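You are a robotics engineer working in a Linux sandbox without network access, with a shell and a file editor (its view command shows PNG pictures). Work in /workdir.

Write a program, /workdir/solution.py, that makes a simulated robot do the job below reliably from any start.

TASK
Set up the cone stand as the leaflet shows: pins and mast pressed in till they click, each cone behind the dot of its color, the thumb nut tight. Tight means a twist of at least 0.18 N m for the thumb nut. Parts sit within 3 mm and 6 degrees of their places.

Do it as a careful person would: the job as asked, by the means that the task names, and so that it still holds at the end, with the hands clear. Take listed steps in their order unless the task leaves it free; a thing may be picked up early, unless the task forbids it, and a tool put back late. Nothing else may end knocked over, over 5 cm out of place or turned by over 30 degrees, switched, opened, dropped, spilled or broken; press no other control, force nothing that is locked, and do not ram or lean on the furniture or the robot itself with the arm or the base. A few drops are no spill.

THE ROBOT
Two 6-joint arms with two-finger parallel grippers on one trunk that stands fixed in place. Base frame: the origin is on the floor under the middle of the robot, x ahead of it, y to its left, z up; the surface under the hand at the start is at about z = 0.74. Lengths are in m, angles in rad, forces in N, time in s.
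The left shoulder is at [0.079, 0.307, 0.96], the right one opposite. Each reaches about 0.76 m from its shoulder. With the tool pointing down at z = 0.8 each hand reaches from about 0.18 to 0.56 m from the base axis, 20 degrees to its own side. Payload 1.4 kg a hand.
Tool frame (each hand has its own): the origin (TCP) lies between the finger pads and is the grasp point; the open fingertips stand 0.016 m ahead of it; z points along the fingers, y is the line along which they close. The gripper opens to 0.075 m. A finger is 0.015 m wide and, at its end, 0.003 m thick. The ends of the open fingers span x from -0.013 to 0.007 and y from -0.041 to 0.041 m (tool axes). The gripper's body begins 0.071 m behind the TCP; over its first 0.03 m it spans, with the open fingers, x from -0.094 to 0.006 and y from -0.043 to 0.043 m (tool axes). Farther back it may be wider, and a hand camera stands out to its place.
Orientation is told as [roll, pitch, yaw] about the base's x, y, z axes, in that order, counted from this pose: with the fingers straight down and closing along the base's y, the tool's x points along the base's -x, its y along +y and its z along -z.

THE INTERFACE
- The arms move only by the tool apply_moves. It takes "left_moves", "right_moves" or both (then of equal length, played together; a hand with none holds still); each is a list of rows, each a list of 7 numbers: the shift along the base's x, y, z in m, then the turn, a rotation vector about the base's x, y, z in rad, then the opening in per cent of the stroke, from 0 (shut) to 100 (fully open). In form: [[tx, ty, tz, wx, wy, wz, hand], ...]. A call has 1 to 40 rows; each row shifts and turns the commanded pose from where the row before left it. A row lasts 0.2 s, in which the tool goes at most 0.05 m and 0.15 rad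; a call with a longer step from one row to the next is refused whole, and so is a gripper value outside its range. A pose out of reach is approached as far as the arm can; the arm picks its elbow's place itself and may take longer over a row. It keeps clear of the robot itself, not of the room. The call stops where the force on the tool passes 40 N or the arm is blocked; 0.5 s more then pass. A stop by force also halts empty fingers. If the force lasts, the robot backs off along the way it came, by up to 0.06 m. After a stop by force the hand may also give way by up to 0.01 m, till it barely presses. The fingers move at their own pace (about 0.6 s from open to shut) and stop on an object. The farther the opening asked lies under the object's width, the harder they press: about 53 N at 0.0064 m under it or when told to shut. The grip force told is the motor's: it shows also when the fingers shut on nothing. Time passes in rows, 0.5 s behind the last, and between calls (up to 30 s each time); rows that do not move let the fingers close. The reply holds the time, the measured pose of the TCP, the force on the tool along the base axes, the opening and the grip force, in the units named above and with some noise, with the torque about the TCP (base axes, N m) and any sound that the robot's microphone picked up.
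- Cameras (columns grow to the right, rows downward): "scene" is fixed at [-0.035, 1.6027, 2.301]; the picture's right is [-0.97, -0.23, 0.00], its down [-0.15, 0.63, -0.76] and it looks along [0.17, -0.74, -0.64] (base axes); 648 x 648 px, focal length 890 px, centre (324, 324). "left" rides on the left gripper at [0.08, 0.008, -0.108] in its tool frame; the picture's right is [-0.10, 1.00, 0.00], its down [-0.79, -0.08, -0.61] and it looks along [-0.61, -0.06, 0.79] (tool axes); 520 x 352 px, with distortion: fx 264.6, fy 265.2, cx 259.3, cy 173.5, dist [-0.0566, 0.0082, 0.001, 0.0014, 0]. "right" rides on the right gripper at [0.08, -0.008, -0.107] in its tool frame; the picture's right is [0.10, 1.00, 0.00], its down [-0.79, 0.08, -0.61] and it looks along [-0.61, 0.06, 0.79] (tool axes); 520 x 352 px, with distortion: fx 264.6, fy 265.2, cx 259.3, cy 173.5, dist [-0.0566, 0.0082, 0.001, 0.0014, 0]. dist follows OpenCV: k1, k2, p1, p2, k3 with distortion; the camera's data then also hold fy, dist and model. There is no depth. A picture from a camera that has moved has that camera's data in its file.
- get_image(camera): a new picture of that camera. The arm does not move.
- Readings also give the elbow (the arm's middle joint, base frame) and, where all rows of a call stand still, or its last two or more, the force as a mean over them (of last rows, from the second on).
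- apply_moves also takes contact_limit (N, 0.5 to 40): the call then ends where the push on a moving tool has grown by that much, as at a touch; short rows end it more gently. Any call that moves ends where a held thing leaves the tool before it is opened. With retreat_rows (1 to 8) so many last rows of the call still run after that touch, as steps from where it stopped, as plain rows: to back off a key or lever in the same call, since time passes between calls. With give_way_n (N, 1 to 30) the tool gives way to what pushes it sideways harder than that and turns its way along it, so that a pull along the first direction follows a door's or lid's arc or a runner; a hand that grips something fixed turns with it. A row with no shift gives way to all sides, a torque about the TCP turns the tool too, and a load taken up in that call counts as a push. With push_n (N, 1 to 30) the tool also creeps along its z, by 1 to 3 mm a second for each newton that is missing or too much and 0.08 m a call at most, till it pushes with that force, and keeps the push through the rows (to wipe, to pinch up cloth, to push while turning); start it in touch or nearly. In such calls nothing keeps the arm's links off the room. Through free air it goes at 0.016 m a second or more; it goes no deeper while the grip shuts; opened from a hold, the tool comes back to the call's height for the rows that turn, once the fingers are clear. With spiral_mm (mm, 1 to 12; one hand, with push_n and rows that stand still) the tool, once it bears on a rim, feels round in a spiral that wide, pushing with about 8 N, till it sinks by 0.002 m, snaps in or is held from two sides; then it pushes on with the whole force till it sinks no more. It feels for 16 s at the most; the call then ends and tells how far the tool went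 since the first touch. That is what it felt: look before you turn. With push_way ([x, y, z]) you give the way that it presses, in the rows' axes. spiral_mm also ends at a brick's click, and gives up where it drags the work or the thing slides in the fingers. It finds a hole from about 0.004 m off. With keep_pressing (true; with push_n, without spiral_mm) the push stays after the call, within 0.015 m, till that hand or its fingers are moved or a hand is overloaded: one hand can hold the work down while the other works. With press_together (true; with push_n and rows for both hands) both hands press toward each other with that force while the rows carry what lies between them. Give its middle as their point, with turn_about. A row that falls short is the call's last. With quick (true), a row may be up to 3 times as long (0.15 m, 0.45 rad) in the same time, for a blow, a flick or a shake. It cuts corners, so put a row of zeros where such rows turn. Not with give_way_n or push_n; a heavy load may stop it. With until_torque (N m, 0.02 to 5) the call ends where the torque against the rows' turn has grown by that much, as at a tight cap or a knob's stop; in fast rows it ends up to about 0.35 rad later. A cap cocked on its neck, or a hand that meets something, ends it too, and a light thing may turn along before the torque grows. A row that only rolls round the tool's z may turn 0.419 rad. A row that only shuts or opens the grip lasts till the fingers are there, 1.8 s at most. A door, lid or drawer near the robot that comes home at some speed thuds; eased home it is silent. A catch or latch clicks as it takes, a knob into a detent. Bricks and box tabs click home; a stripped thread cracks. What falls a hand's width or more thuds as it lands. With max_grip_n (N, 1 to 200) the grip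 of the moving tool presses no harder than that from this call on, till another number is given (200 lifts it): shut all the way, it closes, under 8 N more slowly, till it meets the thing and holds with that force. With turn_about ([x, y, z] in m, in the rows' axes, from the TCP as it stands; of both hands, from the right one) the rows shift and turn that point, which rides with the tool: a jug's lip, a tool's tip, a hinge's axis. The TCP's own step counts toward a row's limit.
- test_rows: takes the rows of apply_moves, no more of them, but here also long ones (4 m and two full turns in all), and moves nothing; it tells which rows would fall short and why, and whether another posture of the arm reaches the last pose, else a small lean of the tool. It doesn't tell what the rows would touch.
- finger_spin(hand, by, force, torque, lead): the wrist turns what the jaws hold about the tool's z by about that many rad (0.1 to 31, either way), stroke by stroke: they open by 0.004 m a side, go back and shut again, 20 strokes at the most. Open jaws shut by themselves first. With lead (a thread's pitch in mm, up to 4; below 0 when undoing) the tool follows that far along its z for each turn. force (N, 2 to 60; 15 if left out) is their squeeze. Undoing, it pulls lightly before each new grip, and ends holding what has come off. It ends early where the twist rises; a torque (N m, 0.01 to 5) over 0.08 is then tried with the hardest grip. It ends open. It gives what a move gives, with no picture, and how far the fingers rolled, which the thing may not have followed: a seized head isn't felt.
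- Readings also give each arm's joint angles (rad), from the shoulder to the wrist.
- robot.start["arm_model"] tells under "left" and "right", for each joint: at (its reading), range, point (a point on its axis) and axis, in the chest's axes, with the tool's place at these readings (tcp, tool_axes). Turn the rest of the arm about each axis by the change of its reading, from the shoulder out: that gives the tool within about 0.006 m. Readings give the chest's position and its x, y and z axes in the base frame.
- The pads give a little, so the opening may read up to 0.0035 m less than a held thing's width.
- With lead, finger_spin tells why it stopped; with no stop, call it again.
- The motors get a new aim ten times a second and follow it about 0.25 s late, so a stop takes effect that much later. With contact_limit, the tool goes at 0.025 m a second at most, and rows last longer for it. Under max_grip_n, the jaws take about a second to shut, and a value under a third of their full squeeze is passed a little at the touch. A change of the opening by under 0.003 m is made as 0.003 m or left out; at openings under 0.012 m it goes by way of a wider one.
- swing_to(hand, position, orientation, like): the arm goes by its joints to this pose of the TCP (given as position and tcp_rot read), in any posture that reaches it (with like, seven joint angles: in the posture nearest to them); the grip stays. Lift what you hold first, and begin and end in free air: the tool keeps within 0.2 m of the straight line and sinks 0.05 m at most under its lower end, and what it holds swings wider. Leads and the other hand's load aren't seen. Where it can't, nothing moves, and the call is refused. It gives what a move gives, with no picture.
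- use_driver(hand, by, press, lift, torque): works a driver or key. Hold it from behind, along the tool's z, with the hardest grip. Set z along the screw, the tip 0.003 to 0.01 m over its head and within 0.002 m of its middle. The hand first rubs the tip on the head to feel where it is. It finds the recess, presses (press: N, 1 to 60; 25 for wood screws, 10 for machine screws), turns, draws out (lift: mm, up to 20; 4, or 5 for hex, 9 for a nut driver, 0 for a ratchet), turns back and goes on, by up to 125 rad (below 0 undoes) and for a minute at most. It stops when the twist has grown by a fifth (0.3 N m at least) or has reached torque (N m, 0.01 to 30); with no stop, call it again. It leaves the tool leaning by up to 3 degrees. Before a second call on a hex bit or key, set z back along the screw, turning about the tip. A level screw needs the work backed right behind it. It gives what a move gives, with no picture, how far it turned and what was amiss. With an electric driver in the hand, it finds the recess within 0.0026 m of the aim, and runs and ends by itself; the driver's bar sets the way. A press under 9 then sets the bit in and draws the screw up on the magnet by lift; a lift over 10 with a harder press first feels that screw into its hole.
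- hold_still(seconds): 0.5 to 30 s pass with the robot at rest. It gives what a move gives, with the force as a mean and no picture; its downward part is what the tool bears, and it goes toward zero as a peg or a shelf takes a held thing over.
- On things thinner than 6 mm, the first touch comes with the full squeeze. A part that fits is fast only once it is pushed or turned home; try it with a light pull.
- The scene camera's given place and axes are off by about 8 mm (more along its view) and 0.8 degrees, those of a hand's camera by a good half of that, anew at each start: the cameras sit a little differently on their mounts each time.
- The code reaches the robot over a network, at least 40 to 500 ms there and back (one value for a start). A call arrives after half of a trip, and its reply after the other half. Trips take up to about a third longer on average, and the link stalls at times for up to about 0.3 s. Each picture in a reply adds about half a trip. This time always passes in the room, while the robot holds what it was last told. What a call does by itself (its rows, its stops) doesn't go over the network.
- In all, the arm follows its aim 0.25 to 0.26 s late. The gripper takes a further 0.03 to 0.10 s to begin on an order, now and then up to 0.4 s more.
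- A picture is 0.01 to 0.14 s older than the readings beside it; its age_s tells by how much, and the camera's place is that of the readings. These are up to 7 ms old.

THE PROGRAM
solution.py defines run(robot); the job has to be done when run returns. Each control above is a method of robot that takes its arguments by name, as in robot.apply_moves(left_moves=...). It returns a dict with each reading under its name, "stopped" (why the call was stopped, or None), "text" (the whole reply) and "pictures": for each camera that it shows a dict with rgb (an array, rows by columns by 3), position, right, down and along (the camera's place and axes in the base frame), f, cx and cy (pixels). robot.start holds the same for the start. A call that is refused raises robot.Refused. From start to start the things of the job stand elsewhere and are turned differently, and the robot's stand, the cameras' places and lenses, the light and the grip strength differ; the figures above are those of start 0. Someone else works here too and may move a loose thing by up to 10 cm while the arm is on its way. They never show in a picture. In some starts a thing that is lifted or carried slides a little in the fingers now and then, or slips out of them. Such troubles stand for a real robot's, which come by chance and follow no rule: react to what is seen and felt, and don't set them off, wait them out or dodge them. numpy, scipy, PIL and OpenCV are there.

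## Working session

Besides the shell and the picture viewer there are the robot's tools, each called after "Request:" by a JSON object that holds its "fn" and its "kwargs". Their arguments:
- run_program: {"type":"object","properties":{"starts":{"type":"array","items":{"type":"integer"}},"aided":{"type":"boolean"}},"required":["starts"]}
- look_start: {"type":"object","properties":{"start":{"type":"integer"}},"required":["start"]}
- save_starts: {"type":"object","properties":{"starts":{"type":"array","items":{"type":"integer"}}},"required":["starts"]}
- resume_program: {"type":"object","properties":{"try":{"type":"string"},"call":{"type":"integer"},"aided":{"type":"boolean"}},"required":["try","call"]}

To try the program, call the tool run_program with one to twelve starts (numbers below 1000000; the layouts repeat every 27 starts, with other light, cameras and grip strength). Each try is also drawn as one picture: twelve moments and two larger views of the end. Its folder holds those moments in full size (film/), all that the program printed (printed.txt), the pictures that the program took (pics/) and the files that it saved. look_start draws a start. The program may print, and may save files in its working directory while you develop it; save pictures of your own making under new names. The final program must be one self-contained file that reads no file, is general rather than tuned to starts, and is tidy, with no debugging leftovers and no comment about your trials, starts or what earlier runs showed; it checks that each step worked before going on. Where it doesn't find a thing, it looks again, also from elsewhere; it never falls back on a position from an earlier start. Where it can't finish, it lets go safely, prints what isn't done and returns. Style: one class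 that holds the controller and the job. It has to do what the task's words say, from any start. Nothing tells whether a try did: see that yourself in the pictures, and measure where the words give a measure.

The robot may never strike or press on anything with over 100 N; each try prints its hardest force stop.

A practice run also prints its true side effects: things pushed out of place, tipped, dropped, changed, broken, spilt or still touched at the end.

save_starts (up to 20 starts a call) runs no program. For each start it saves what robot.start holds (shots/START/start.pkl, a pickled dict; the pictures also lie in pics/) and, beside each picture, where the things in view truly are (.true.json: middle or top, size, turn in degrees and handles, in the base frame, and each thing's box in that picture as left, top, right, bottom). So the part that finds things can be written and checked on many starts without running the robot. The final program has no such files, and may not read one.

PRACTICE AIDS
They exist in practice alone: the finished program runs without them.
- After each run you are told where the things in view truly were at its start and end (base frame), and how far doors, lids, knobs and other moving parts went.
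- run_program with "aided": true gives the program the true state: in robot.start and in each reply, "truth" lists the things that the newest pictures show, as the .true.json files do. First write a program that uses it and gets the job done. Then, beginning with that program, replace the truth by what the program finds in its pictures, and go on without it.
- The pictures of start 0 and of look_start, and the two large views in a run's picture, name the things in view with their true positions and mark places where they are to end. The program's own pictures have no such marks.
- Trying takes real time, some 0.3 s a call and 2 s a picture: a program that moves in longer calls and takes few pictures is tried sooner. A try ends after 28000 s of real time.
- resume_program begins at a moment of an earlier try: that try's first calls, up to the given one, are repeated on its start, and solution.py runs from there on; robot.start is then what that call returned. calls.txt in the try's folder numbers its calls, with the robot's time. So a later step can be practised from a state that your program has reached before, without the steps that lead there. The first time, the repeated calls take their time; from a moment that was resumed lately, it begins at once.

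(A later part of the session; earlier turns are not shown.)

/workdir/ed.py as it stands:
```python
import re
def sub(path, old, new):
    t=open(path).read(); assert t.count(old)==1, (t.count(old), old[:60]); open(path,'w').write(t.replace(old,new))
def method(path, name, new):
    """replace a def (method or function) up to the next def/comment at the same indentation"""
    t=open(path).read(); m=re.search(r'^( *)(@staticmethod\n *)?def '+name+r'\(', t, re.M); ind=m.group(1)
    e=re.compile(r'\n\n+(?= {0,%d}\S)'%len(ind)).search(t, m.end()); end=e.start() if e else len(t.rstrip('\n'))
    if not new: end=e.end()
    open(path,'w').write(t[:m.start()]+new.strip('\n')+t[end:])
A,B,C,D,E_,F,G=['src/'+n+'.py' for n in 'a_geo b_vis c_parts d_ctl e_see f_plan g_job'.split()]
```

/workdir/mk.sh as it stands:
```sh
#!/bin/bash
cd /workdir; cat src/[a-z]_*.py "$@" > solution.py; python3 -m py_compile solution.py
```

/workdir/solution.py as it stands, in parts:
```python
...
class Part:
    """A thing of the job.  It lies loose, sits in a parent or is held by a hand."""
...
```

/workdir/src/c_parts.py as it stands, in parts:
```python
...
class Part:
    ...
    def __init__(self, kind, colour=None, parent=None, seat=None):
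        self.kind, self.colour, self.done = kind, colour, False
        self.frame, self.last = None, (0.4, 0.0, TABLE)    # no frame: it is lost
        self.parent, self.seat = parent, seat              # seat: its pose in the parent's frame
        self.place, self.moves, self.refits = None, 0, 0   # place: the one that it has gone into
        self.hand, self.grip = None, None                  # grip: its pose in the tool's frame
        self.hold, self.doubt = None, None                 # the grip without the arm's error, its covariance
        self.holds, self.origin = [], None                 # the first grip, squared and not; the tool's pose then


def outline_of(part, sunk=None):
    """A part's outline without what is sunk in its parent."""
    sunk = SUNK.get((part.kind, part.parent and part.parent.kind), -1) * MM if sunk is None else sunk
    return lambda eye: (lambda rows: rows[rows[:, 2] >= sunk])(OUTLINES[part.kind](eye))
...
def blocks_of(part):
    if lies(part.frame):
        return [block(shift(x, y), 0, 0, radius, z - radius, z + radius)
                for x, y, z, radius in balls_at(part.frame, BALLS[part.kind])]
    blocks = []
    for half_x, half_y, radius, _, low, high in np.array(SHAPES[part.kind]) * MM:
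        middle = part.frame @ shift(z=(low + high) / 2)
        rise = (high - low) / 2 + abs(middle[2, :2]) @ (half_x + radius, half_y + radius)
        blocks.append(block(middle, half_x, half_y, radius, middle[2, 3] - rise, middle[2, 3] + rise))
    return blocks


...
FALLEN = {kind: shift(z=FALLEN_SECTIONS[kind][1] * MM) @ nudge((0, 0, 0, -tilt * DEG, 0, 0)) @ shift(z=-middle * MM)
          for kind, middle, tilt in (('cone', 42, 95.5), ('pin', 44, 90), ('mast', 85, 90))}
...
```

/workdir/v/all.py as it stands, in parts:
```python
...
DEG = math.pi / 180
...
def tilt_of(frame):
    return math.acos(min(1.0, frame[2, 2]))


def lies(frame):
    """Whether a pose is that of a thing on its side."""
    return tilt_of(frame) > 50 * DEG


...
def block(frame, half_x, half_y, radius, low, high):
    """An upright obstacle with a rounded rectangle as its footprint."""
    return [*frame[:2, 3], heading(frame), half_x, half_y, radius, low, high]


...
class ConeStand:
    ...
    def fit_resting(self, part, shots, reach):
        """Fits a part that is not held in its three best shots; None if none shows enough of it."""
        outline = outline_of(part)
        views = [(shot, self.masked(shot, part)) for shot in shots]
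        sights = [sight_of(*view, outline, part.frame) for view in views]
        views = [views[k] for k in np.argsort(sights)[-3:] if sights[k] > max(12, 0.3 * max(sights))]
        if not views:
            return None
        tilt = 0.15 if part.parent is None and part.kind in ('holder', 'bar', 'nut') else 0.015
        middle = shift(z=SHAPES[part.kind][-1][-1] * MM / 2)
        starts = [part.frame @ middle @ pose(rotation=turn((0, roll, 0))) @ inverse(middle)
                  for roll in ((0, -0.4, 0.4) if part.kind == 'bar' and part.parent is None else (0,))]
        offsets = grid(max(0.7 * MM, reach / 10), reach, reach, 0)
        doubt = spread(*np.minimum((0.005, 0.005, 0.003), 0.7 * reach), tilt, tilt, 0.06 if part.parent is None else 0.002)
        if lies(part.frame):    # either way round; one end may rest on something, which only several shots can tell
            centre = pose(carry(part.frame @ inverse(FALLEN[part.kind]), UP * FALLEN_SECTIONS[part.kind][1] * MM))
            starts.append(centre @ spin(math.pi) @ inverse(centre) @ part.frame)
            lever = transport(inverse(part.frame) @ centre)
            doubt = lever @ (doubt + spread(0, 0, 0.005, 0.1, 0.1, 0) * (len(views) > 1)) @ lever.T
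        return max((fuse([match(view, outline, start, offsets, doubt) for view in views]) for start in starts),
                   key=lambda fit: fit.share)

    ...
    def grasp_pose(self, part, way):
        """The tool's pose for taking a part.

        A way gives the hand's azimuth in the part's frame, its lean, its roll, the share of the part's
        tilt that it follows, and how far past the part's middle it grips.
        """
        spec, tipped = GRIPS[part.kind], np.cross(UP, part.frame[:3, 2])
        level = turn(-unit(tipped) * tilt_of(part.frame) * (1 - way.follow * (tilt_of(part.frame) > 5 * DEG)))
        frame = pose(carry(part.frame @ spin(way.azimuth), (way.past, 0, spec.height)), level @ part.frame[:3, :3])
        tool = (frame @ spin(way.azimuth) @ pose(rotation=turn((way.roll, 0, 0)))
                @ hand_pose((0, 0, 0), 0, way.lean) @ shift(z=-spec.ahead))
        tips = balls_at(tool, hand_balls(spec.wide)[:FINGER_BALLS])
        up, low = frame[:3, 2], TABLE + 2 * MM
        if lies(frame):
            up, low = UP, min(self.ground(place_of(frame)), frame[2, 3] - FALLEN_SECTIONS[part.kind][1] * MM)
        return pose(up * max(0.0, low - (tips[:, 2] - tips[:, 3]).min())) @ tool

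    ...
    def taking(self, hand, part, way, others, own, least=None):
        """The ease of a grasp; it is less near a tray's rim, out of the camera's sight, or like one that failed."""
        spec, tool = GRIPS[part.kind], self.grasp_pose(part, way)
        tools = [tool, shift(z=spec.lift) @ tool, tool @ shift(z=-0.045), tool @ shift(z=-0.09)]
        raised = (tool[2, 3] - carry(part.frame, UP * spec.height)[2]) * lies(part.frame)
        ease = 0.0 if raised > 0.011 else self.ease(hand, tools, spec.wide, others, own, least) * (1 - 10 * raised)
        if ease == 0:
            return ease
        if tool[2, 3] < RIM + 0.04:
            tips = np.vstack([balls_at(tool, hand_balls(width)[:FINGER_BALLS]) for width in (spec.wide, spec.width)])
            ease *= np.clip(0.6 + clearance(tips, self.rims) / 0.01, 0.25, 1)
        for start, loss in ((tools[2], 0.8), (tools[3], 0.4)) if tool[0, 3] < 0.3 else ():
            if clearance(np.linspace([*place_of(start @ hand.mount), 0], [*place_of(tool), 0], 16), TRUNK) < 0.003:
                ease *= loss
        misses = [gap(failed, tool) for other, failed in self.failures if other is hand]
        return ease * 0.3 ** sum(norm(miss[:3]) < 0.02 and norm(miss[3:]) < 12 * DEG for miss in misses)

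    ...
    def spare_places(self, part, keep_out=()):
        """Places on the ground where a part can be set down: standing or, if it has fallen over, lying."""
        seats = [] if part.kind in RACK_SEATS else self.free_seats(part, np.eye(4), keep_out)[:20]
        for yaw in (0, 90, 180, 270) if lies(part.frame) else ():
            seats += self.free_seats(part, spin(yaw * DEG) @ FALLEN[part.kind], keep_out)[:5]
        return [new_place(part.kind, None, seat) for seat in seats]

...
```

```bash
cd /workdir && cat > e26.py <<'EOF'
from ed import *
sub(C,'''        self.holds, self.origin = [], None                 # the first grip, squared and not; the tool's pose then
''','''        self.holds, self.origin = [], None                 # the first grip, squared and not; the tool's pose then

    @property
    def fallen(self):
        return self.kind in FALLEN and lies(self.frame)
''')
sub(C,"    if lies(part.frame):\n        return [block(","    if part.fallen:\n        return [block(")
sub(E_,"        if lies(part.frame):    # either","        if part.fallen:    # either")
sub(F,"        if lies(frame):\n","        if part.fallen:\n")
sub(F,"[2]) * lies(part.frame)","[2]) * part.fallen")
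sub(F,"        if lies(part.frame):\n            grips","        if part.fallen:\n            grips")
sub(F,"(tilt_of(part.frame) > 5 * DEG)\n        fits +=","(tilt_of(part.frame) > 5 * DEG and not part.fallen)\n        fits +=")
sub(F,"270) if lies(part.frame) else","270) if part.fallen else")
EOF
python3 e26.py && grep -n "lies(" src/*.py && timeout 570 python3 t55.py '033_start[13578]*'
```

```text
src/a_geo.py:87:def lies(frame):
src/c_parts.py:119:        return self.kind in FALLEN and lies(self.frame)
src/e_see.py:73:            sure = best[0] > 0.75 and not lies(best[2])
src/f_plan.py:98:            askew = lies(place.seat) and abs(tool[2, 1]) > 0.15
start1 pin [417.  40. 748.] dir -9 pin r az270 l-95 f1 r-17 p0 e0.01 -> [340. -32. 746.] yaw 180.0 tilt 90.0 7s
      pin [340. -32. 746.] dir -90 pin r az90 l56 f1 r0 p0 e0.36 -> base 7s
start1 pin [ 396. -520.  755.] dir 0 pin r az90 l120 f1 r0 p0 e0.27 -> [ 376. -240.  746.] yaw 0.0 tilt 90.0 4s
      pin [ 376. -240.  746.] dir 90 pin r az90 l62 f1 r0 p0 e0.35 -> base 5s
start1 cone [ 493. -297.  774.] dir -89 cone r az105 l30 f1 r0 p0 e0.79 -> [388. 140. 748.] yaw 0.0 tilt 0.0 7s
start10 pin [451. 238. 754.] dir 72 pin l az90 l120 f1 r0 p0 e0.29 -> [304. 124. 746.] yaw 180.0 tilt 90.0 7s
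      pin [304. 124. 746.] dir -90 pin l az90 l68 f1 r0 p0 e0.33 -> base 8s
start10 pin [431. 212. 752.] dir 96 none 23s
start10 mast [507. 229. 751.] dir -89 mast l az90 l135 f1 r9 p0 e0.06 -> [328. 271. 754.] yaw 0.0 tilt 90.0 2s
      mast [328. 271. 754.] dir 90 mast l az90 l68 f1 r0 p0 e0.33 -> base 2s
start13 pin [562.   7. 768.] dir -92 none 14s
start13 pin [399.  17. 746.] dir -94 pin r az270 l-80 f1 r0 p0 e0.34 -> [364. 160. 746.] yaw 180.0 tilt 90.0 10s
      pin [364. 160. 746.] dir -90 pin l az90 l68 f1 r0 p0 e0.34 -> base 10s
start3 pin [443. 145. 757.] dir -76 pin r az300 l-95 f1 r0 p0 e0.08 -> [292. 100. 746.] yaw 180.0 tilt 90.0 7s
      pin [292. 100. 746.] dir -90 pin r az270 l-44 f1 r0 p0 e0.24 -> base 7s
start3 pin [ 679. -300.  746.] dir -22 none 10s
start3 mast [494. 131. 743.] dir -82 mast r az270 l-50 f1 r-9 p0 e0.15 -> base 2s
start5 pin [ 638. -290.  746.] dir -42 pin r az90 l135 f1 r-9 p0 e0.11 -> [232. -48. 746.] yaw 0.0 tilt 90.0 7s
      pin [232. -48. 746.] dir 90 pin l az270 l-56 f1 r0 p0 e0.34 -> base 8s
start5 mast [554. -64. 746.] dir 105 mast l az270 l-80 f1 r0 p0 e0.11 -> [ 292. -113.  746.] yaw 0.0 tilt 90.0 2s
      mast [ 292. -113.  746.] dir 90 mast l az90 l68 f1 r17 p0 e0.14 -> base 2s
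start7 pin [773. 276. 748.] dir 10 none 4s
start7 cone [ 486. -319.  784.] dir 93 cone r az60 l56 f1 r0 p0 e0.42 -> base 1s
start8 pin [476. 174. 745.] dir 11 pin l az90 l120 f1 r-9 p0 e0.01 -> [316.  88. 746.] yaw 180.0 tilt 90.0 14s
      pin [316.  88. 746.] dir -90 pin r az270 l-44 f1 r0 p0 e0.24 -> base 14s
start8 pin [455.  98. 766.] dir 97 pin l az90 l68 f1 r0 p0 e0.31 -> base 8s
start8 mast [565. 198. 751.] dir -91 mast l az90 l135 f1 r-17 p0 e0.05 -> [256.  81. 746.] yaw 180.0 tilt 90.0 1s
      mast [256.  81. 746.] dir -90 mast r az90 l62 f1 r-17 p0 e0.16 -> base 2s
```

```bash
cd /workdir
./mk.sh dev.py && cp -r src old/src_034 && python3 -c "compile(open('solution.py').read(),'s','exec')"
```

```text
(no output)
```

Request:
{"fn": "run_program", "kwargs": {"starts": [146,157,161,137,135,136,138,141,148,149,150,154]}}

```text
start 146: the program ran to its end; ended at 1482 s after 780 calls; force stops 0; side effects: none; picture: runs/034_start146/film.png
truly, at the start (base frame, m): cone stand base middle [0.385, -0.03, 0.762], turned -91.0 degrees; cone holder middle [0.349, 0.479, 0.755], turned 66.0 degrees; yellow thread cone middle [0.464, -0.429, 0.791], turned -113.0 degrees; cone holder middle [0.208, 0.267, 0.759], turned 36.0 degrees; green thread cone middle [0.355, -0.286, 0.791], turned 151.0 degrees; cone holder middle [0.242, -0.005, 0.755], turned 132.0 degrees; red thread cone middle [0.351, -0.405, 0.791], turned -90.0 degrees; cone holder middle [0.324, 0.321, 0.763], turned 85.0 degrees; blue thread cone middle [0.456, -0.295, 0.791], turned -90.0 degrees; thread guide bar middle [0.266, -0.345, 0.756], turned -90.0 degrees; spool pin middle [0.386, 0.375, 0.793], turned -90.0 degrees; spool pin middle [0.386, 0.315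, 0.793], turned -90.0 degrees; spool pin middle [0.386, 0.255, 0.793], turned -90.0 degrees; spool pin middle [0.386, 0.195, 0.793], turned -90.0 degrees; square mast middle [0.466, 0.315, 0.843], turned -90.0 degrees; thumb nut middle [0.47, 0.224, 0.755], turned -40.0 degrees
truly, at the end (base frame, m): cone stand base middle [0.385, -0.03, 0.762], turned -91.0 degrees; cone holder middle [0.372, 0.078, 0.776], turned 15.0 degrees; yellow thread cone middle [0.373, 0.077, 0.807], turned -56.0 degrees; green thread cone middle [0.371, 0.006, 0.807], turned -134.0 degrees; cone holder middle [0.37, 0.007, 0.776], turned 172.0 degrees; red thread cone middle [0.369, -0.065, 0.807], turned 0.0 degrees; cone holder middle [0.369, -0.065, 0.776], turned 54.0 degrees; blue thread cone middle [0.367, -0.137, 0.807], turned -15.0 degrees; thread guide bar middle [0.428, -0.031, 0.931], turned 88.0 degrees; square mast middle [0.428, -0.031, 0.856], turned 178.0 degrees; thumb nut middle [0.428, -0.031, 0.947], turned -73.0 degrees; cone stand thread parts board middle [0.366, -0.345, 0.744], turned -90.0 degrees; cone stand pin parts board middle [0.366, 0.285, 0.759], turned -90.0 degrees
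Trouble: the cone is not where it was.
The cone stand is set up.

start 157: the program ran to its end; ended at 1564 s after 883 calls; force stops 2, the hardest at 40 N; side effects: none; picture: runs/034_start157/film.png
truly, at the start (base frame, m): cone stand base middle [0.392, -0.076, 0.762], turned -89.0 degrees; yellow thread cone middle [0.487, -0.449, 0.791], turned -83.0 degrees; cone holder middle [0.321, 0.31, 0.763], turned 105.0 degrees; green thread cone middle [0.378, -0.302, 0.791], turned 7.0 degrees; cone holder middle [0.333, 0.142, 0.763], turned 5.0 degrees; red thread cone middle [0.387, -0.452, 0.791], turned -83.0 degrees; cone holder middle [0.259, 0.037, 0.755], turned -150.0 degrees; blue thread cone middle [0.477, -0.329, 0.791], turned -83.0 degrees; thread guide bar middle [0.222, -0.339, 0.748], turned -92.0 degrees; spool pin middle [0.386, 0.325, 0.793], turned -90.0 degrees; spool pin middle [0.386, 0.265, 0.793], turned -90.0 degrees; spool pin middle [0.386, 0.205, 0.793], turned -90.0 degrees; spool pin middle [0.386, 0.145, 0.793], turned -90.0 degrees; square mast middle [0.466, 0.265, 0.843], turned -90.0 degrees; thumb nut middle [0.461, 0.165, 0.755], turned -90.0 degrees; cone stand pin parts board middle [0.366, 0.235, 0.759], turned -90.0 degrees
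truly, at the end (base frame, m): cone stand base middle [0.392, -0.076, 0.762], turned -89.0 degrees; yellow thread cone middle [0.376, 0.03, 0.807], turned -66.0 degrees; cone holder middle [0.376, -0.04, 0.776], turned 78.0 degrees; green thread cone middle [0.377, -0.04, 0.807], turned -57.0 degrees; cone holder middle [0.376, 0.031, 0.776], turned -55.0 degrees; cone holder middle [0.378, -0.185, 0.776], turned 150.0 degrees; blue thread cone middle [0.378, -0.185, 0.807], turned -126.0 degrees; thread guide bar middle [0.436, -0.076, 0.931], turned -89.0 degrees; square mast middle [0.435, -0.076, 0.856], turned -180.0 degrees; thumb nut middle [0.435, -0.076, 0.947], turned -132.0 degrees; cone stand thread parts board middle [0.394, -0.39, 0.744], turned -83.0 degrees; cone stand pin parts board middle [0.365, 0.232, 0.759], turned -90.0 degrees
Trouble: the pin is not where it was.
Trouble: the cone has left the fingers.
The cone stand is set up.

start 161: the program ran to its end; ended at 1721 s after 889 calls; force stops 0; side effects: none; picture: runs/034_start161/film.png
truly, at the start (base frame, m): cone stand base middle [0.416, -0.029, 0.762], turned -86.0 degrees; cone holder middle [0.244, 0.188, 0.763], turned 82.0 degrees; yellow thread cone middle [0.438, -0.412, 0.791], turned -91.0 degrees; cone holder middle [0.223, 0.291, 0.761], turned 114.0 degrees; green thread cone middle [0.34, -0.258, 0.791], turned 18.0 degrees; cone holder middle [0.276, -0.098, 0.755], turned 79.0 degrees; red thread cone middle [0.339, -0.4, 0.791], turned -91.0 degrees; cone holder middle [0.266, -0.009, 0.755], turned 145.0 degrees; blue thread cone middle [0.447, -0.243, 0.791], turned -116.0 degrees; thread guide bar middle [0.215, -0.273, 0.755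], turned -84.0 degrees; spool pin middle [0.383, 0.385, 0.793], turned -87.0 degrees; spool pin middle [0.386, 0.325, 0.793], turned -87.0 degrees; spool pin middle [0.39, 0.265, 0.793], turned -87.0 degrees; spool pin middle [0.393, 0.205, 0.793], turned -87.0 degrees; square mast middle [0.466, 0.33, 0.843], turned -87.0 degrees; thumb nut middle [0.467, 0.229, 0.755], turned -87.0 degrees
truly, at the end (base frame, m): cone stand base middle [0.416, -0.029, 0.762], turned -86.0 degrees; cone holder middle [0.398, 0.006, 0.776], turned 148.0 degrees; yellow thread cone middle [0.394, 0.077, 0.807], turned -13.0 degrees; green thread cone middle [0.399, 0.006, 0.807], turned 55.0 degrees; red thread cone middle [0.404, -0.068, 0.807], turned -12.0 degrees; cone holder middle [0.393, 0.077, 0.776], turned -171.0 degrees; blue thread cone middle [0.407, -0.14, 0.807], turned -168.0 degrees; thread guide bar middle [0.459, -0.027, 0.931], turned -86.0 degrees; square mast middle [0.459, -0.026, 0.856], turned -176.0 degrees; thumb nut middle [0.459, -0.026, 0.947], turned -137.0 degrees; cone stand thread parts board middle [0.355, -0.34, 0.744], turned -91.0 degrees; cone stand pin parts board middle [0.368, 0.294, 0.759], turned -87.0 degrees
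Trouble: the cone has left the fingers.
Trouble: the bar does not show in the fingers.
The cone stand is set up.

start 137: the program ran to its end; ended at 1348 s after 751 calls; force stops 0; side effects: none; picture: runs/034_start137/film.png
truly, at the start (base frame, m): cone stand base middle [0.432, 0.064, 0.762], turned -84.0 degrees; cone holder middle [0.332, 0.592, 0.755], turned 135.0 degrees; yellow thread cone middle [0.521, -0.329, 0.791], turned -73.0 degrees; cone holder middle [0.467, 0.538, 0.76], turned -71.0 degrees; green thread cone middle [0.411, -0.17, 0.791], turned -90.0 degrees; cone holder middle [0.286, 0.162, 0.755], turned -144.0 degrees; red thread cone middle [0.401, -0.305, 0.791], turned -90.0 degrees; cone holder middle [0.375, 0.323, 0.763], turned -14.0 degrees; blue thread cone middle [0.489, -0.147, 0.791], turned -118.0 degrees; thread guide bar middle [0.275, -0.132, 0.755], turned -81.0 degrees; spool pin middle [0.436, 0.475, 0.793], turned -90.0 degrees; spool pin middle [0.436, 0.415, 0.793], turned -90.0 degrees; spool pin middle [0.436, 0.355, 0.793], turned -90.0 degrees; spool pin middle [0.436, 0.295, 0.793], turned -90.0 degrees; square mast middle [0.516, 0.415, 0.843], turned -90.0 degrees; thumb nut middle [0.511, 0.315, 0.755], turned -90.0 degrees
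truly, at the end (base frame, m): cone stand base middle [0.432, 0.064, 0.762], turned -84.0 degrees; cone holder middle [0.405, 0.17, 0.776], turned 63.0 degrees; yellow thread cone middle [0.406, 0.171, 0.807], turned -33.0 degrees; cone holder middle [0.42, 0.026, 0.776], turned -81.0 degrees; green thread cone middle [0.412, 0.099, 0.807], turned -37.0 degrees; cone holder middle [0.428, -0.044, 0.776], turned -138.0 degrees; red thread cone middle [0.42, 0.025, 0.807], turned -11.0 degrees; cone holder middle [0.413, 0.098, 0.776], turned -55.0 degrees; blue thread cone middle [0.428, -0.044, 0.807], turned -52.0 degrees; thread guide bar middle [0.475, 0.069, 0.931], turned -84.0 degrees; spool pin middle [0.42, 0.027, 0.79], turned -144.0 degrees; spool pin middle [0.428, -0.045, 0.79], turned -143.0 degrees; square mast middle [0.475, 0.069, 0.856], turned -83.0 degrees; thumb nut middle [0.475, 0.069, 0.947], turned -127.0 degrees; cone stand pin parts board middle [0.415, 0.385, 0.759], turned -90.0 degrees; cone stand thread parts board middle [0.416, -0.245, 0.744], turned -90.0 degrees
Trouble: the holder has been moved.
The cone stand is set up.

start 135: the program ran to its end; ended at 1723 s after 853 calls; force stops 0; side effects: none; picture: runs/034_start135/film.png
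truly, at the start (base frame, m): cone stand base middle [0.456, -0.08, 0.762], turned -90.0 degrees; cone holder middle [0.365, 0.287, 0.763], turned -61.0 degrees; yellow thread cone middle [0.487, -0.445, 0.791], turned -176.0 degrees; cone holder middle [0.308, -0.07, 0.755], turned 138.0 degrees; green thread cone middle [0.391, -0.284, 0.791], turned -74.0 degrees; cone holder middle [0.366, 0.202, 0.763], turned 81.0 degrees; red thread cone middle [0.401, -0.452, 0.791], turned -87.0 degrees; cone holder middle [0.272, 0.222, 0.762], turned 167.0 degrees; blue thread cone middle [0.483, -0.316, 0.791], turned 115.0 degrees; thread guide bar middle [0.304, -0.442, 0.756], turned 95.0 degrees; spool pin middle [0.426, 0.324, 0.793], turned -86.0 degrees; spool pin middle [0.43, 0.264, 0.793], turned -86.0 degrees; spool pin middle [0.434, 0.205, 0.793], turned -86.0 degrees; spool pin middle [0.438, 0.145, 0.793], turned -86.0 degrees; square mast middle [0.509, 0.27, 0.843], turned -86.0 degrees; thumb nut middle [0.511, 0.17, 0.755], turned -86.0 degrees
truly, at the end (base frame, m): cone stand base middle [0.391, -0.083, 0.762], turned -90.0 degrees; cone holder middle [0.375, -0.047, 0.776], turned -91.0 degrees; yellow thread cone middle [0.375, 0.024, 0.807], turned -122.0 degrees; green thread cone middle [0.375, -0.048, 0.807], turned -4.0 degrees; cone holder middle [0.376, -0.119, 0.776], turned 40.0 degrees; red thread cone middle [0.377, -0.119, 0.807], turned 15.0 degrees; cone holder middle [0.374, 0.025, 0.776], turned -170.0 degrees; blue thread cone middle [0.374, -0.192, 0.807], turned -168.0 degrees; thread guide bar middle [0.434, -0.083, 0.931], turned -90.0 degrees; square mast middle [0.434, -0.082, 0.856], turned 180.0 degrees; thumb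 nut middle [0.434, -0.082, 0.947], turned -132.0 degrees; cone stand thread parts board middle [0.413, -0.391, 0.744], turned -87.0 degrees; cone stand pin parts board middle [0.412, 0.233, 0.759], turned -86.0 degrees
Trouble: the right arm was stopped (out of reach).
Trouble: the right arm was stopped (out of reach).
The cone stand is set up.

start 136: the program ran to its end; ended at 1519 s after 842 calls; force stops 1, the hardest at 40 N; side effects: none; picture: runs/034_start136/film.png
truly, at the start (base frame, m): cone stand base middle [0.493, -0.142, 0.762], turned -87.0 degrees; cone holder middle [0.348, 0.267, 0.763], turned 160.0 degrees; yellow thread cone middle [0.57, -0.498, 0.791], turned 94.0 degrees; cone holder middle [0.628, 0.099, 0.759], turned -57.0 degrees; green thread cone middle [0.464, -0.377, 0.791], turned -89.0 degrees; cone holder middle [0.447, 0.268, 0.763], turned -83.0 degrees; red thread cone middle [0.455, -0.512, 0.791], turned -89.0 degrees; cone holder middle [0.358, 0.037, 0.761], turned -32.0 degrees; blue thread cone middle [0.546, -0.377, 0.791], turned -3.0 degrees; thread guide bar middle [0.37, -0.453, 0.756], turned -89.0 degrees; spool pin middle [0.499, 0.268, 0.793], turned -92.0 degrees; spool pin middle [0.497, 0.208, 0.793], turned -92.0 degrees; spool pin middle [0.494, 0.148, 0.793], turned -92.0 degrees; spool pin middle [0.492, 0.088, 0.793], turned -92.0 degrees; square mast middle [0.577, 0.205, 0.843], turned -92.0 degrees; thumb nut middle [0.568, 0.105, 0.755], turned -92.0 degrees
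truly, at the end (base frame, m): cone stand base middle [0.354, -0.145, 0.762], turned -87.0 degrees; cone holder middle [0.34, -0.182, 0.776], turned -105.0 degrees; green thread cone middle [0.335, -0.109, 0.807], turned 8.0 degrees; cone holder middle [0.335, -0.11, 0.776], turned -126.0 degrees; red thread cone middle [0.34, -0.183, 0.807], turned 19.0 degrees; cone holder middle [0.344, -0.254, 0.776], turned -176.0 degrees; blue thread cone middle [0.343, -0.254, 0.807], turned 92.0 degrees; thread guide bar middle [0.397, -0.142, 0.931], turned 93.0 degrees; thumb nut middle [0.396, -0.142, 0.947], turned -142.0 degrees; cone stand thread parts board middle [0.47, -0.452, 0.744], turned -89.0 degrees
Trouble: the right arm was stopped (out of reach).
The cone stand is set up.

start 138: the program ran to its end; ended at 1599 s after 793 calls; force stops 0; side effects: none; picture: runs/034_start138/film.png
truly, at the start (base frame, m): cone stand base middle [0.406, -0.08, 0.762], turned -90.0 degrees; cone holder middle [0.299, 0.413, 0.76], turned 101.0 degrees; yellow thread cone middle [0.44, -0.484, 0.791], turned 39.0 degrees; cone holder middle [0.378, 0.391, 0.761], turned -92.0 degrees; green thread cone middle [0.372, -0.338, 0.791], turned -20.0 degrees; cone holder middle [0.26, 0.312, 0.763], turned -64.0 degrees; red thread cone middle [0.35, -0.455, 0.791], turned -90.0 degrees; cone holder middle [0.242, -0.029, 0.755], turned -20.0 degrees; blue thread cone middle [0.461, -0.333, 0.791], turned -23.0 degrees; thread guide bar middle [0.328, -0.249, 0.752], turned -180.0 degrees; spool pin middle [0.41, 0.333, 0.793], turned -99.0 degrees; spool pin middle [0.401, 0.273, 0.793], turned -99.0 degrees; spool pin middle [0.392, 0.214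, 0.793], turned -99.0 degrees; spool pin middle [0.383, 0.155, 0.793], turned -99.0 degrees; square mast middle [0.48, 0.261, 0.843], turned -99.0 degrees; thumb nut middle [0.474, 0.145, 0.755], turned 129.0 degrees
truly, at the end (base frame, m): cone stand base middle [0.406, -0.08, 0.762], turned -90.0 degrees; yellow thread cone middle [0.391, 0.028, 0.807], turned 113.0 degrees; cone holder middle [0.391, 0.028, 0.776], turned -172.0 degrees; green thread cone middle [0.39, -0.045, 0.807], turned 69.0 degrees; red thread cone middle [0.391, -0.117, 0.807], turned -105.0 degrees; blue thread cone middle [0.39, -0.189, 0.807], turned -71.0 degrees; thread guide bar middle [0.449, -0.08, 0.931], turned -89.0 degrees; square mast middle [0.449, -0.08, 0.856], turned 177.0 degrees; thumb nut middle [0.449, -0.08, 0.947], turned 79.0 degrees; cone stand thread parts board middle [0.365, -0.395, 0.744], turned -90.0 degrees; cone stand pin parts board middle [0.377, 0.247, 0.759], turned -99.0 degrees
The cone stand is set up.

start 141: the program ran to its end; ended at 1519 s after 782 calls; force stops 0; side effects: none; picture: runs/034_start141/film.png
truly, at the start (base frame, m): cone stand base middle [0.406, 0.02, 0.762], turned -90.0 degrees; cone holder middle [0.229, 0.504, 0.755], turned -150.0 degrees; yellow thread cone middle [0.457, -0.376, 0.791], turned 76.0 degrees; cone holder middle [0.266, 0.053, 0.755], turned -160.0 degrees; green thread cone middle [0.361, -0.222, 0.791], turned -90.0 degrees; cone holder middle [0.253, 0.271, 0.763], turned -123.0 degrees; red thread cone middle [0.35, -0.357, 0.791], turned -90.0 degrees; cone holder middle [0.533, 0.358, 0.755], turned -143.0 degrees; blue thread cone middle [0.473, -0.264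, 0.791], turned 64.0 degrees; thread guide bar middle [0.213, -0.387, 0.753], turned 101.0 degrees; spool pin middle [0.386, 0.425, 0.793], turned -90.0 degrees; spool pin middle [0.386, 0.365, 0.793], turned -90.0 degrees; spool pin middle [0.386, 0.305, 0.793], turned -90.0 degrees; spool pin middle [0.386, 0.245, 0.793], turned -90.0 degrees; square mast middle [0.466, 0.365, 0.843], turned -90.0 degrees; thumb nut middle [0.461, 0.265, 0.755], turned -90.0 degrees
truly, at the end (base frame, m): cone stand base middle [0.406, 0.02, 0.762], turned -90.0 degrees; cone holder middle [0.391, 0.128, 0.776], turned 118.0 degrees; yellow thread cone middle [0.391, 0.128, 0.807], turned 133.0 degrees; cone holder middle [0.389, -0.089, 0.776], turned 152.0 degrees; green thread cone middle [0.392, 0.056, 0.807], turned -30.0 degrees; cone holder middle [0.39, -0.017, 0.776], turned -118.0 degrees; red thread cone middle [0.39, -0.018, 0.807], turned -2.0 degrees; cone holder middle [0.391, 0.056, 0.776], turned 141.0 degrees; blue thread cone middle [0.389, -0.089, 0.807], turned 33.0 degrees; thread guide bar middle [0.449, 0.02, 0.931], turned 90.0 degrees; spool pin middle [0.39, 0.128, 0.79], turned -135.0 degrees; spool pin middle [0.39, -0.016, 0.79], turned -155.0 degrees; spool pin middle [0.39, -0.088, 0.79], turned -136.0 degrees; spool pin middle [0.39, 0.056, 0.79], turned -106.0 degrees; square mast middle [0.449, 0.02, 0.856], turned -90.0 degrees; thumb nut middle [0.449, 0.02, 0.947], turned -162.0 degrees
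The cone stand is set up.

start 148: the program ran to its end; ended at 1791 s after 860 calls; force stops 0; side effects: none; picture: runs/034_start148/film.png
truly, at the start (base frame, m): cone stand base middle [0.551, -0.037, 0.762], turned -90.0 degrees; cone holder middle [0.527, 0.444, 0.76], turned -133.0 degrees; yellow thread cone middle [0.601, -0.415, 0.791], turned -90.0 degrees; cone holder middle [0.36, 0.337, 0.759], turned 109.0 degrees; green thread cone middle [0.511, -0.27, 0.791], turned -90.0 degrees; cone holder middle [0.667, 0.273, 0.759], turned -86.0 degrees; red thread cone middle [0.501, -0.405, 0.791], turned -90.0 degrees; cone holder middle [0.418, -0.112, 0.755], turned 132.0 degrees; blue thread cone middle [0.608, -0.275, 0.791], turned 167.0 degrees; thread guide bar middle [0.359, -0.323, 0.748], turned 89.0 degrees; spool pin middle [0.548, 0.379, 0.793], turned -101.0 degrees; spool pin middle [0.537, 0.32, 0.793], turned -101.0 degrees; spool pin middle [0.526, 0.261, 0.793], turned -101.0 degrees; spool pin middle [0.515, 0.202, 0.793], turned -101.0 degrees; square mast middle [0.615, 0.305, 0.843], turned -101.0 degrees; thumb nut middle [0.592, 0.208, 0.755], turned -101.0 degrees
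truly, at the end (base frame, m): cone stand base middle [0.41, -0.044, 0.762], turned -90.0 degrees; yellow thread cone middle [0.395, 0.064, 0.807], turned -26.0 degrees; green thread cone middle [0.396, -0.009, 0.807], turned -10.0 degrees; cone holder middle [0.394, -0.152, 0.776], turned -174.0 degrees; red thread cone middle [0.394, -0.081, 0.807], turned -13.0 degrees; blue thread cone middle [0.394, -0.153, 0.807], turned -138.0 degrees; thread guide bar middle [0.453, -0.045, 0.931], turned 90.0 degrees; square mast middle [0.453, -0.045, 0.856], turned -89.0 degrees; thumb nut middle [0.453, -0.045, 0.947], turned -139.0 degrees; cone stand thread parts board middle [0.516, -0.345, 0.744], turned -90.0 degrees; cone stand pin parts board middle [0.511, 0.295, 0.759], turned -101.0 degrees
Trouble: the cone has been moved.
The cone stand is set up.

start 149: the program ran to its end; ended at 1716 s after 967 calls; force stops 0; side effects: none; picture: runs/034_start149/film.png
truly, at the start (base frame, m): cone stand base middle [0.557, -0.089, 0.762], turned -87.0 degrees; cone holder middle [0.435, 0.278, 0.763], turned -113.0 degrees; yellow thread cone middle [0.622, -0.458, 0.791], turned 79.0 degrees; cone holder middle [0.411, 0.058, 0.755], turned 44.0 degrees; green thread cone middle [0.526, -0.326, 0.791], turned -89.0 degrees; cone holder middle [0.491, 0.462, 0.755], turned 84.0 degrees; red thread cone middle [0.52, -0.461, 0.791], turned -89.0 degrees; cone holder middle [0.392, -0.111, 0.755], turned -146.0 degrees; blue thread cone middle [0.62, -0.301, 0.791], turned 125.0 degrees; thread guide bar middle [0.379, -0.337, 0.753], turned -76.0 degrees; spool pin middle [0.536, 0.325, 0.793], turned -90.0 degrees; spool pin middle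 [0.536, 0.265, 0.793], turned -90.0 degrees; spool pin middle [0.536, 0.205, 0.793], turned -90.0 degrees; spool pin middle [0.536, 0.145, 0.793], turned -90.0 degrees; square mast middle [0.616, 0.265, 0.843], turned -90.0 degrees; thumb nut middle [0.595, 0.17, 0.755], turned -30.0 degrees
truly, at the end (base frame, m): cone stand base middle [0.397, -0.091, 0.762], turned -87.0 degrees; yellow thread cone middle [0.376, 0.014, 0.807], turned 141.0 degrees; green thread cone middle [0.38, -0.057, 0.807], turned -15.0 degrees; cone holder middle [0.376, 0.016, 0.776], turned 42.0 degrees; red thread cone middle [0.384, -0.128, 0.807], turned 7.0 degrees; cone holder middle [0.386, -0.2, 0.776], turned -163.0 degrees; blue thread cone middle [0.387, -0.201, 0.807], turned -178.0 degrees; thread guide bar middle [0.44, -0.089, 0.931], turned 96.0 degrees; square mast middle [0.44, -0.089, 0.856], turned -177.0 degrees; thumb nut middle [0.44, -0.089, 0.947], turned -78.0 degrees; cone stand thread parts board middle [0.533, -0.401, 0.744], turned -89.0 degrees
Trouble: the holder has been moved.
The cone stand is set up.

start 150: the program ran to its end; ended at 1747 s after 895 calls; force stops 2, the hardest at 40 N; side effects: none; picture: runs/034_start150/film.png
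truly, at the start (base frame, m): cone stand base middle [0.567, -0.076, 0.762], turned -88.0 degrees; cone holder middle [0.507, 0.468, 0.755], turned 81.0 degrees; yellow thread cone middle [0.62, -0.428, 0.791], turned 114.0 degrees; cone holder middle [0.463, 0.241, 0.763], turned -9.0 degrees; green thread cone middle [0.545, -0.318, 0.791], turned -93.0 degrees; cone holder middle [0.743, 0.249, 0.755], turned 92.0 degrees; red thread cone middle [0.527, -0.452, 0.791], turned -93.0 degrees; cone holder middle [0.471, 0.125, 0.763], turned -109.0 degrees; blue thread cone middle [0.638, -0.281, 0.791], turned 125.0 degrees; thread guide bar middle [0.433, -0.5, 0.756], turned 78.0 degrees; spool pin middle [0.536, 0.325, 0.793], turned -90.0 degrees; spool pin middle [0.536, 0.265, 0.793], turned -90.0 degrees; spool pin middle [0.536, 0.205, 0.793], turned -90.0 degrees; spool pin middle [0.536, 0.145, 0.793], turned -90.0 degrees; square mast middle [0.616, 0.265, 0.843], turned -90.0 degrees; thumb nut middle [0.594, 0.164, 0.755], turned 119.0 degrees
truly, at the end (base frame, m): cone stand base middle [0.401, -0.08, 0.762], turned -90.0 degrees; yellow thread cone middle [0.384, 0.028, 0.807], turned 175.0 degrees; cone holder middle [0.385, 0.028, 0.776], turned -6.0 degrees; green thread cone middle [0.385, -0.045, 0.807], turned 25.0 degrees; red thread cone middle [0.386, -0.117, 0.807], turned -15.0 degrees; blue thread cone middle [0.386, -0.188, 0.807], turned -178.0 degrees; thread guide bar middle [0.444, -0.08, 0.931], turned -86.0 degrees; square mast middle [0.444, -0.08, 0.856], turned -180.0 degrees; thumb nut middle [0.444, -0.08, 0.947], turned 58.0 degrees; cone stand thread parts board middle [0.545, -0.393, 0.744], turned -93.0 degrees
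Trouble: there is no room to take the holder that way.
The cone stand is set up.

start 154: the program ran to its end; ended at 1538 s after 916 calls; force stops 0; side effects: none; picture: runs/034_start154/film.png
truly, at the start (base frame, m): cone stand base middle [0.57, -0.073, 0.762], turned -93.0 degrees; cone holder middle [0.452, 0.162, 0.763], turned -156.0 degrees; yellow thread cone middle [0.559, -0.44, 0.791], turned 42.0 degrees; cone holder middle [0.702, 0.04, 0.755], turned 145.0 degrees; green thread cone middle [0.472, -0.281, 0.791], turned -164.0 degrees; cone holder middle [0.37, -0.006, 0.755], turned 85.0 degrees; red thread cone middle [0.477, -0.463, 0.791], turned -88.0 degrees; cone holder middle [0.382, -0.165, 0.755], turned -70.0 degrees; blue thread cone middle [0.563, -0.308, 0.791], turned -110.0 degrees; thread guide bar middle [0.378, -0.454, 0.756], turned -90.0 degrees; spool pin middle [0.536, 0.325, 0.793], turned -90.0 degrees; spool pin middle [0.536, 0.265, 0.793], turned -90.0 degrees; spool pin middle [0.536, 0.205, 0.793], turned -90.0 degrees; spool pin middle [0.536, 0.145, 0.793], turned -90.0 degrees; square mast middle [0.616, 0.265, 0.843], turned -90.0 degrees; thumb nut middle [0.611, 0.165, 0.755], turned -90.0 degrees
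truly, at the end (base frame, m): cone stand base middle [0.401, -0.076, 0.762], turned -93.0 degrees; yellow thread cone middle [0.391, 0.032, 0.807], turned 97.0 degrees; cone holder middle [0.38, -0.183, 0.776], turned 125.0 degrees; blue thread cone middle [0.38, -0.183, 0.807], turned -41.0 degrees; thread guide bar middle [0.445, -0.078, 0.931], turned 87.0 degrees; square mast middle [0.444, -0.078, 0.856], turned 177.0 degrees; thumb nut middle [0.444, -0.078, 0.947], turned -124.0 degrees; cone stand thread parts board middle [0.489, -0.403, 0.744], turned -88.0 degrees
Trouble: there is no room to take the holder that way.
The cone stand is set up.
```

```bash
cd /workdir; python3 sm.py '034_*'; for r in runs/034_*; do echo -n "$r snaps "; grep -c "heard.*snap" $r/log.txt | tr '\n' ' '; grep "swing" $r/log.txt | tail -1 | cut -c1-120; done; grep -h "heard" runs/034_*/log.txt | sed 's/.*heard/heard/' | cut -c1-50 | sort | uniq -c
```

```text
== 034_start135
   holdL12@65:m3p0>ground sockR10@87:m0p0 pinL25@109:m7p1 pinL25@163:m4p1 pinL25@197:m4p1 pinR32@233:m6p1 
   !280 t580 (the right arm was stopped (out of reach)) [fit_next, deliver, deliver, finish, release, slide, follow]
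   
   !288 t597 (the right arm was stopped (out of reach)) [recover, park, travel, follow]
   pinR18@298:m0p0 holdL28@316:m4p1 holdL12@348:m5p1 holdL12@384:m5p1 holdR12@419:m4p1 coneR15@451:m4p1 coneR15@483:m4p1 coneR15@512:m4p1 coneR15@542:m4p1 mastL43@573:m5p1 barR15@627:m5p1 nutL38@669:m6p1w64 end t 1715
== 034_start136
   sockR20@65:m0p0 pinL32@91:m4p1 pinL25@126:m6p1 pinL25@168:m5p1 pinR32@211:m4p1 
   !248 t443 (the right arm was stopped (out of reach)) [fit_next, deliver, deliver, finish, release, slide, follow]
   pinR18@259:m0p0 holdL41@277:m4p1 holdL20@309:m4p1 holdL12@342:m4p1 holdR3@373:m4p1 coneR30@404:m4p1 coneR15@437:m4p1 coneR15@469:m4p1 coneR15@498:m4p1 mastL43@530:m13p3 barR23@630:m5p1 nutL38@674:m5p1 nutR20@712:m0p0w56 end t 1513
== 034_start137
   pinL25@65:m4p1 pinL25@100:m0p0 
   !108 t202 (the holder has been moved) [fit_next, take, hold, grasp, grasp, sight, check_surroundings]
   pinL25@121:m4p1 pinL25@153:m5p1 pinL25@188:m5p1 holdL12@228:m4p1 holdR20@259:m4p1 holdL12@293:m4p1 holdL12@325:m4p1 coneR42@357:m4p1 coneR30@387:m4p1 coneR23@421:m4p1 coneR15@453:m4p1 mastL18@484:m5p1 barL23@530:m4p1 nutL20@566:m6p1w64 end t 1342
== 034_start138
   pinL25@65:m5p1 pinL25@104:m5p1 pinL25@143:m6p1 pinR32@186:m6p1 holdL28@229:m5p1 holdL12@266:m5p1 holdL12@301:m4p1 holdR12@333:m4p1 coneR15@366:m4p1 coneR15@398:m4p1 coneR15@427:m4p1 coneR15@457:m4p1 mastL43@487:m9p2 barL-8@560:m3p0>ground barR30@584:m5p1 nutL38@624:m5p1 nutR26@658:m0p0w57 end t 1592
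== 034_start141
   pinL25@67:m4p1 pinL25@100:m4p1 pinL25@134:m4p1 pinL25@169:m4p1 holdL12@204:m4p1 holdL12@237:m4p1 holdR12@268:m5p1 holdL12@307:m4p1 coneR30@340:m4p1 coneR15@371:m4p1 coneR15@402:m4p1 coneR15@431:m4p1 mastL25@464:m5p1 barR-8@516:m3p0>ground barR40@543:m6p1 nutL26@591:m5p1 nutL32@628:m0p0w66 end t 1512
== 034_start146
   pinL25@65:m4p1 pinL25@99:m5p1 pinL25@143:m5p1 pinL25@181:m4p1 holdL12@218:m5p1 holdL12@255:m4p1 holdL12@286:m4p1 holdL-26@318:m3p0>ground holdR12@341:m4p1 coneR15@375:m4p1 coneR15@406:m4p1 coneR15@437:m0p0 
   !443 t840 (the cone is not where it was) [fit_next, take, hold, grasp, grasp, sight]
   coneR15@455:m4p1 coneR15@483:m4p1 mastL25@515:m5p2 barR23@568:m5p1 nutL26@615:m5p1w60 end t 1474
== 034_start148
   holdL28@69:m3p0>ground sockR41@91:m0p0 pinL32@115:m7p2 pinR18@164:m0p0 pinL25@182:m4p1 pinL25@216:m5p1 pinL25@257:m5p1 holdL20@294:m4p1 holdL12@326:m4p1 holdL12@355:m4p1 holdL50@387:m3p0>ground holdL35@410:m5p1 coneR30@446:m5p1 coneR15@484:m4p1 coneR15@516:m0p0 
   !522 t1062 (the cone has been moved) [fit_next, take, hold, grasp, grasp, sight, check_surroundings]
   coneR23@534:m4p1 coneR30@563:m4p1 mastL31@594:m6p2 barR23@647:m5p1 nutL32@692:m5p1 nutR32@726:m0p0w58 end t 1783
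== 034_start149
   barR20@69:m3p0>ground holdL12@91:m3p0>ground holdR12@113:m3p0>ground sockR35@136:m0p0 pinL38@162:m7p2 pinL25@212:m6p1 pinL25@260:m4p1 pinL25@295:m5p1 holdL28@338:m0p0 
   !344 t606 (the holder has been moved) [fit_next, take, hold, grasp, grasp, sight, check_surroundings]
   holdL28@356:m5p1 holdL12@392:m4p1 holdL12@424:m5p1 holdR12@459:m4p1 coneR36@491:m4p1 coneR15@525:m4p1 coneR15@557:m4p1 coneR30@588:m4p1 mastL37@618:m6p1 mastR18@677:m0p0 barR35@695:m11p3 nutL38@773:m6p2w65 end t 1709
== 034_start150
   sockR35@71:m0p0 pinL38@97:m8p2 pinR18@152:m0p0 pinL25@172:m4p1 pinL25@211:m5p1 pinL25@256:m6p1 holdL28@299:m4p1 holdL12@333:m4p1 holdL12@366:m4p1 holdL54@398:m0p0 
   !402 t753 (there is no room to take the holder that way) [fit_next, take, hold, grasp, grasp, sight]
   mastL43@411:m6p1 holdL50@460:m6p0>ground holdL35@488:m4p1 coneR30@520:m4p1 coneR15@552:m4p1 coneR36@584:m4p1 coneR30@614:m4p1 mastR18@644:m0p0 barR23@661:m8p2 nutL38@719:m5p1 nutR26@755:m0p0w59 end t 1740
== 034_start154
   holdL28@69:m3p0>ground holdL12@88:m3p0>ground sockR41@108:m0p0 pinL32@135:m18p4 pinL25@238:m4p1 pinL25@275:m5p1 pinL25@315:m5p1 holdL20@355:m5p1 holdL12@390:m4p1 holdL12@422:m4p1 holdL46@454:m0p0 
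   !458 t748 (there is no room to take the holder that way) [fit_next, take, hold, grasp, grasp, sight]
   holdL46@466:m4p1 coneR23@499:m4p1 coneR15@532:m4p1 coneR15@564:m4p1 coneR23@593:m4p1 mastL37@623:m6p1 mastR18@679:m0p0 barR23@698:m5p1 nutL38@737:m5p1w65 end t 1531
== 034_start157
   pinL25@65:m4p1 pinL25@98:m5p1 pinL25@138:m0p0 
   !144 t262 (the pin is not where it was) [fit_next, take, hold, grasp, grasp, sight]
   pinL25@156:m5p1 pinR25@197:m4p1 holdL12@239:m5p1 holdL12@274:m4p1 holdR12@306:m4p1 holdL-18@338:m3p0>ground holdL20@359:m4p1 coneR15@388:m4p1 coneR15@422:m1p0 
   !434 t771 (the cone has left the fingers) [fit_next, deliver, deliver, travel, follow, check_hold]
   coneR15@450:m5p1 coneR15@483:m4p1 coneR62@512:m3p0>ground coneR15@533:m4p1 mastL37@564:m5p1 mastR10@612:m0p0 barR15@632:m6p1 nutL38@685:m6p1w68 end t 1556
== 034_start161
   pinL25@65:m8p3 pinL25@124:m5p1 pinL25@163:m5p1 pinL25@204:m4p1 holdL3@240:m5p1 holdL12@275:m5p1 holdR12@311:m4p1 holdL-26@343:m3p0>ground holdR12@366:m5p1 coneR23@402:m1p0 
   !416 t792 (the cone has left the fingers) [fit_next, deliver, deliver, travel, follow, check_hold]
   coneR15@432:m4p1 coneR15@462:m4p1 coneR15@492:m4p1 coneR120@523:m3p0>ground coneR50@545:m4p1 mastL31@575:m6p1 barR20@636:m1p0 
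   !650 t1235 (the bar does not show in the fingers) [fit_next, take, measure, measure]
   +bar@656:m3p0>ground barL40@669:m5p1 nutL32@710:m5p1w64 end t 1713
runs/034_start135 snaps 5 [846 t1711]     swing -75->-90 h 0.5 Tz 0.47 lag 0.031 open 24.9 F 43 [1.4 1.1 0.5]
runs/034_start136 snaps 5 [835 t1510]     swing 60->45 h 0.0 Tz 0.50 lag 0.036 open 23.9 F 43 [ 0.7  1.  -0.2]
runs/034_start137 snaps 5 [744 t1338]     swing -75->-90 h 0.6 Tz 0.44 lag 0.047 open 24.2 F 52 [0.2 1.2 1.4]
runs/034_start138 snaps 5 [786 t1587]     swing 60->45 h 0.0 Tz 0.44 lag 0.037 open 24.1 F 36 [ 1.   2.6 -0.3]
runs/034_start141 snaps 5 [775 t1508]     swing 60->45 h 0.5 Tz 0.52 lag 0.046 open 24.5 F 36 [ 0.8  0.8 -0.5]
runs/034_start146 snaps 5 [773 t1471]     swing -60->-75 h 0.5 Tz 0.35 lag 0.029 open 23.8 F 43 [ 3.4 -0.4 -0.2]
runs/034_start148 snaps 5 [853 t1779]     swing 60->45 h 0.0 Tz 0.43 lag 0.034 open 23.7 F 43 [ 0.3  1.3 -0. ]
runs/034_start149 snaps 5 [960 t1705]     swing -75->-90 h 0.5 Tz 0.50 lag 0.045 open 24.4 F 43 [2.4 1.  0.6]
runs/034_start150 snaps 5 [888 t1736]     swing 60->45 h 0.1 Tz 0.59 lag 0.046 open 24.8 F 52 [0.9 1.4 0.7]
runs/034_start154 snaps 5 [909 t1528]     swing -75->-90 h 0.5 Tz 0.33 lag 0.034 open 23.8 F 43 [ 0.9  1.  -0.8]
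runs/034_start157 snaps 5 [876 t1553]     swing -75->-90 h 0.6 Tz 0.39 lag 0.035 open 24.7 F 60 [3.6 0.8 0.1]
runs/034_start161 snaps 5 [882 t1710]     swing -90->-105 h 0.5 Tz 0.50 lag 0.042 open 24.6 F 43 [1.8 1.6 0.6]
     55 heard: snap
      2 heard: snap | stopped in row 4 (left hand): the fo
      3 heard: snap | stopped in row 5 (left hand): the fo
```

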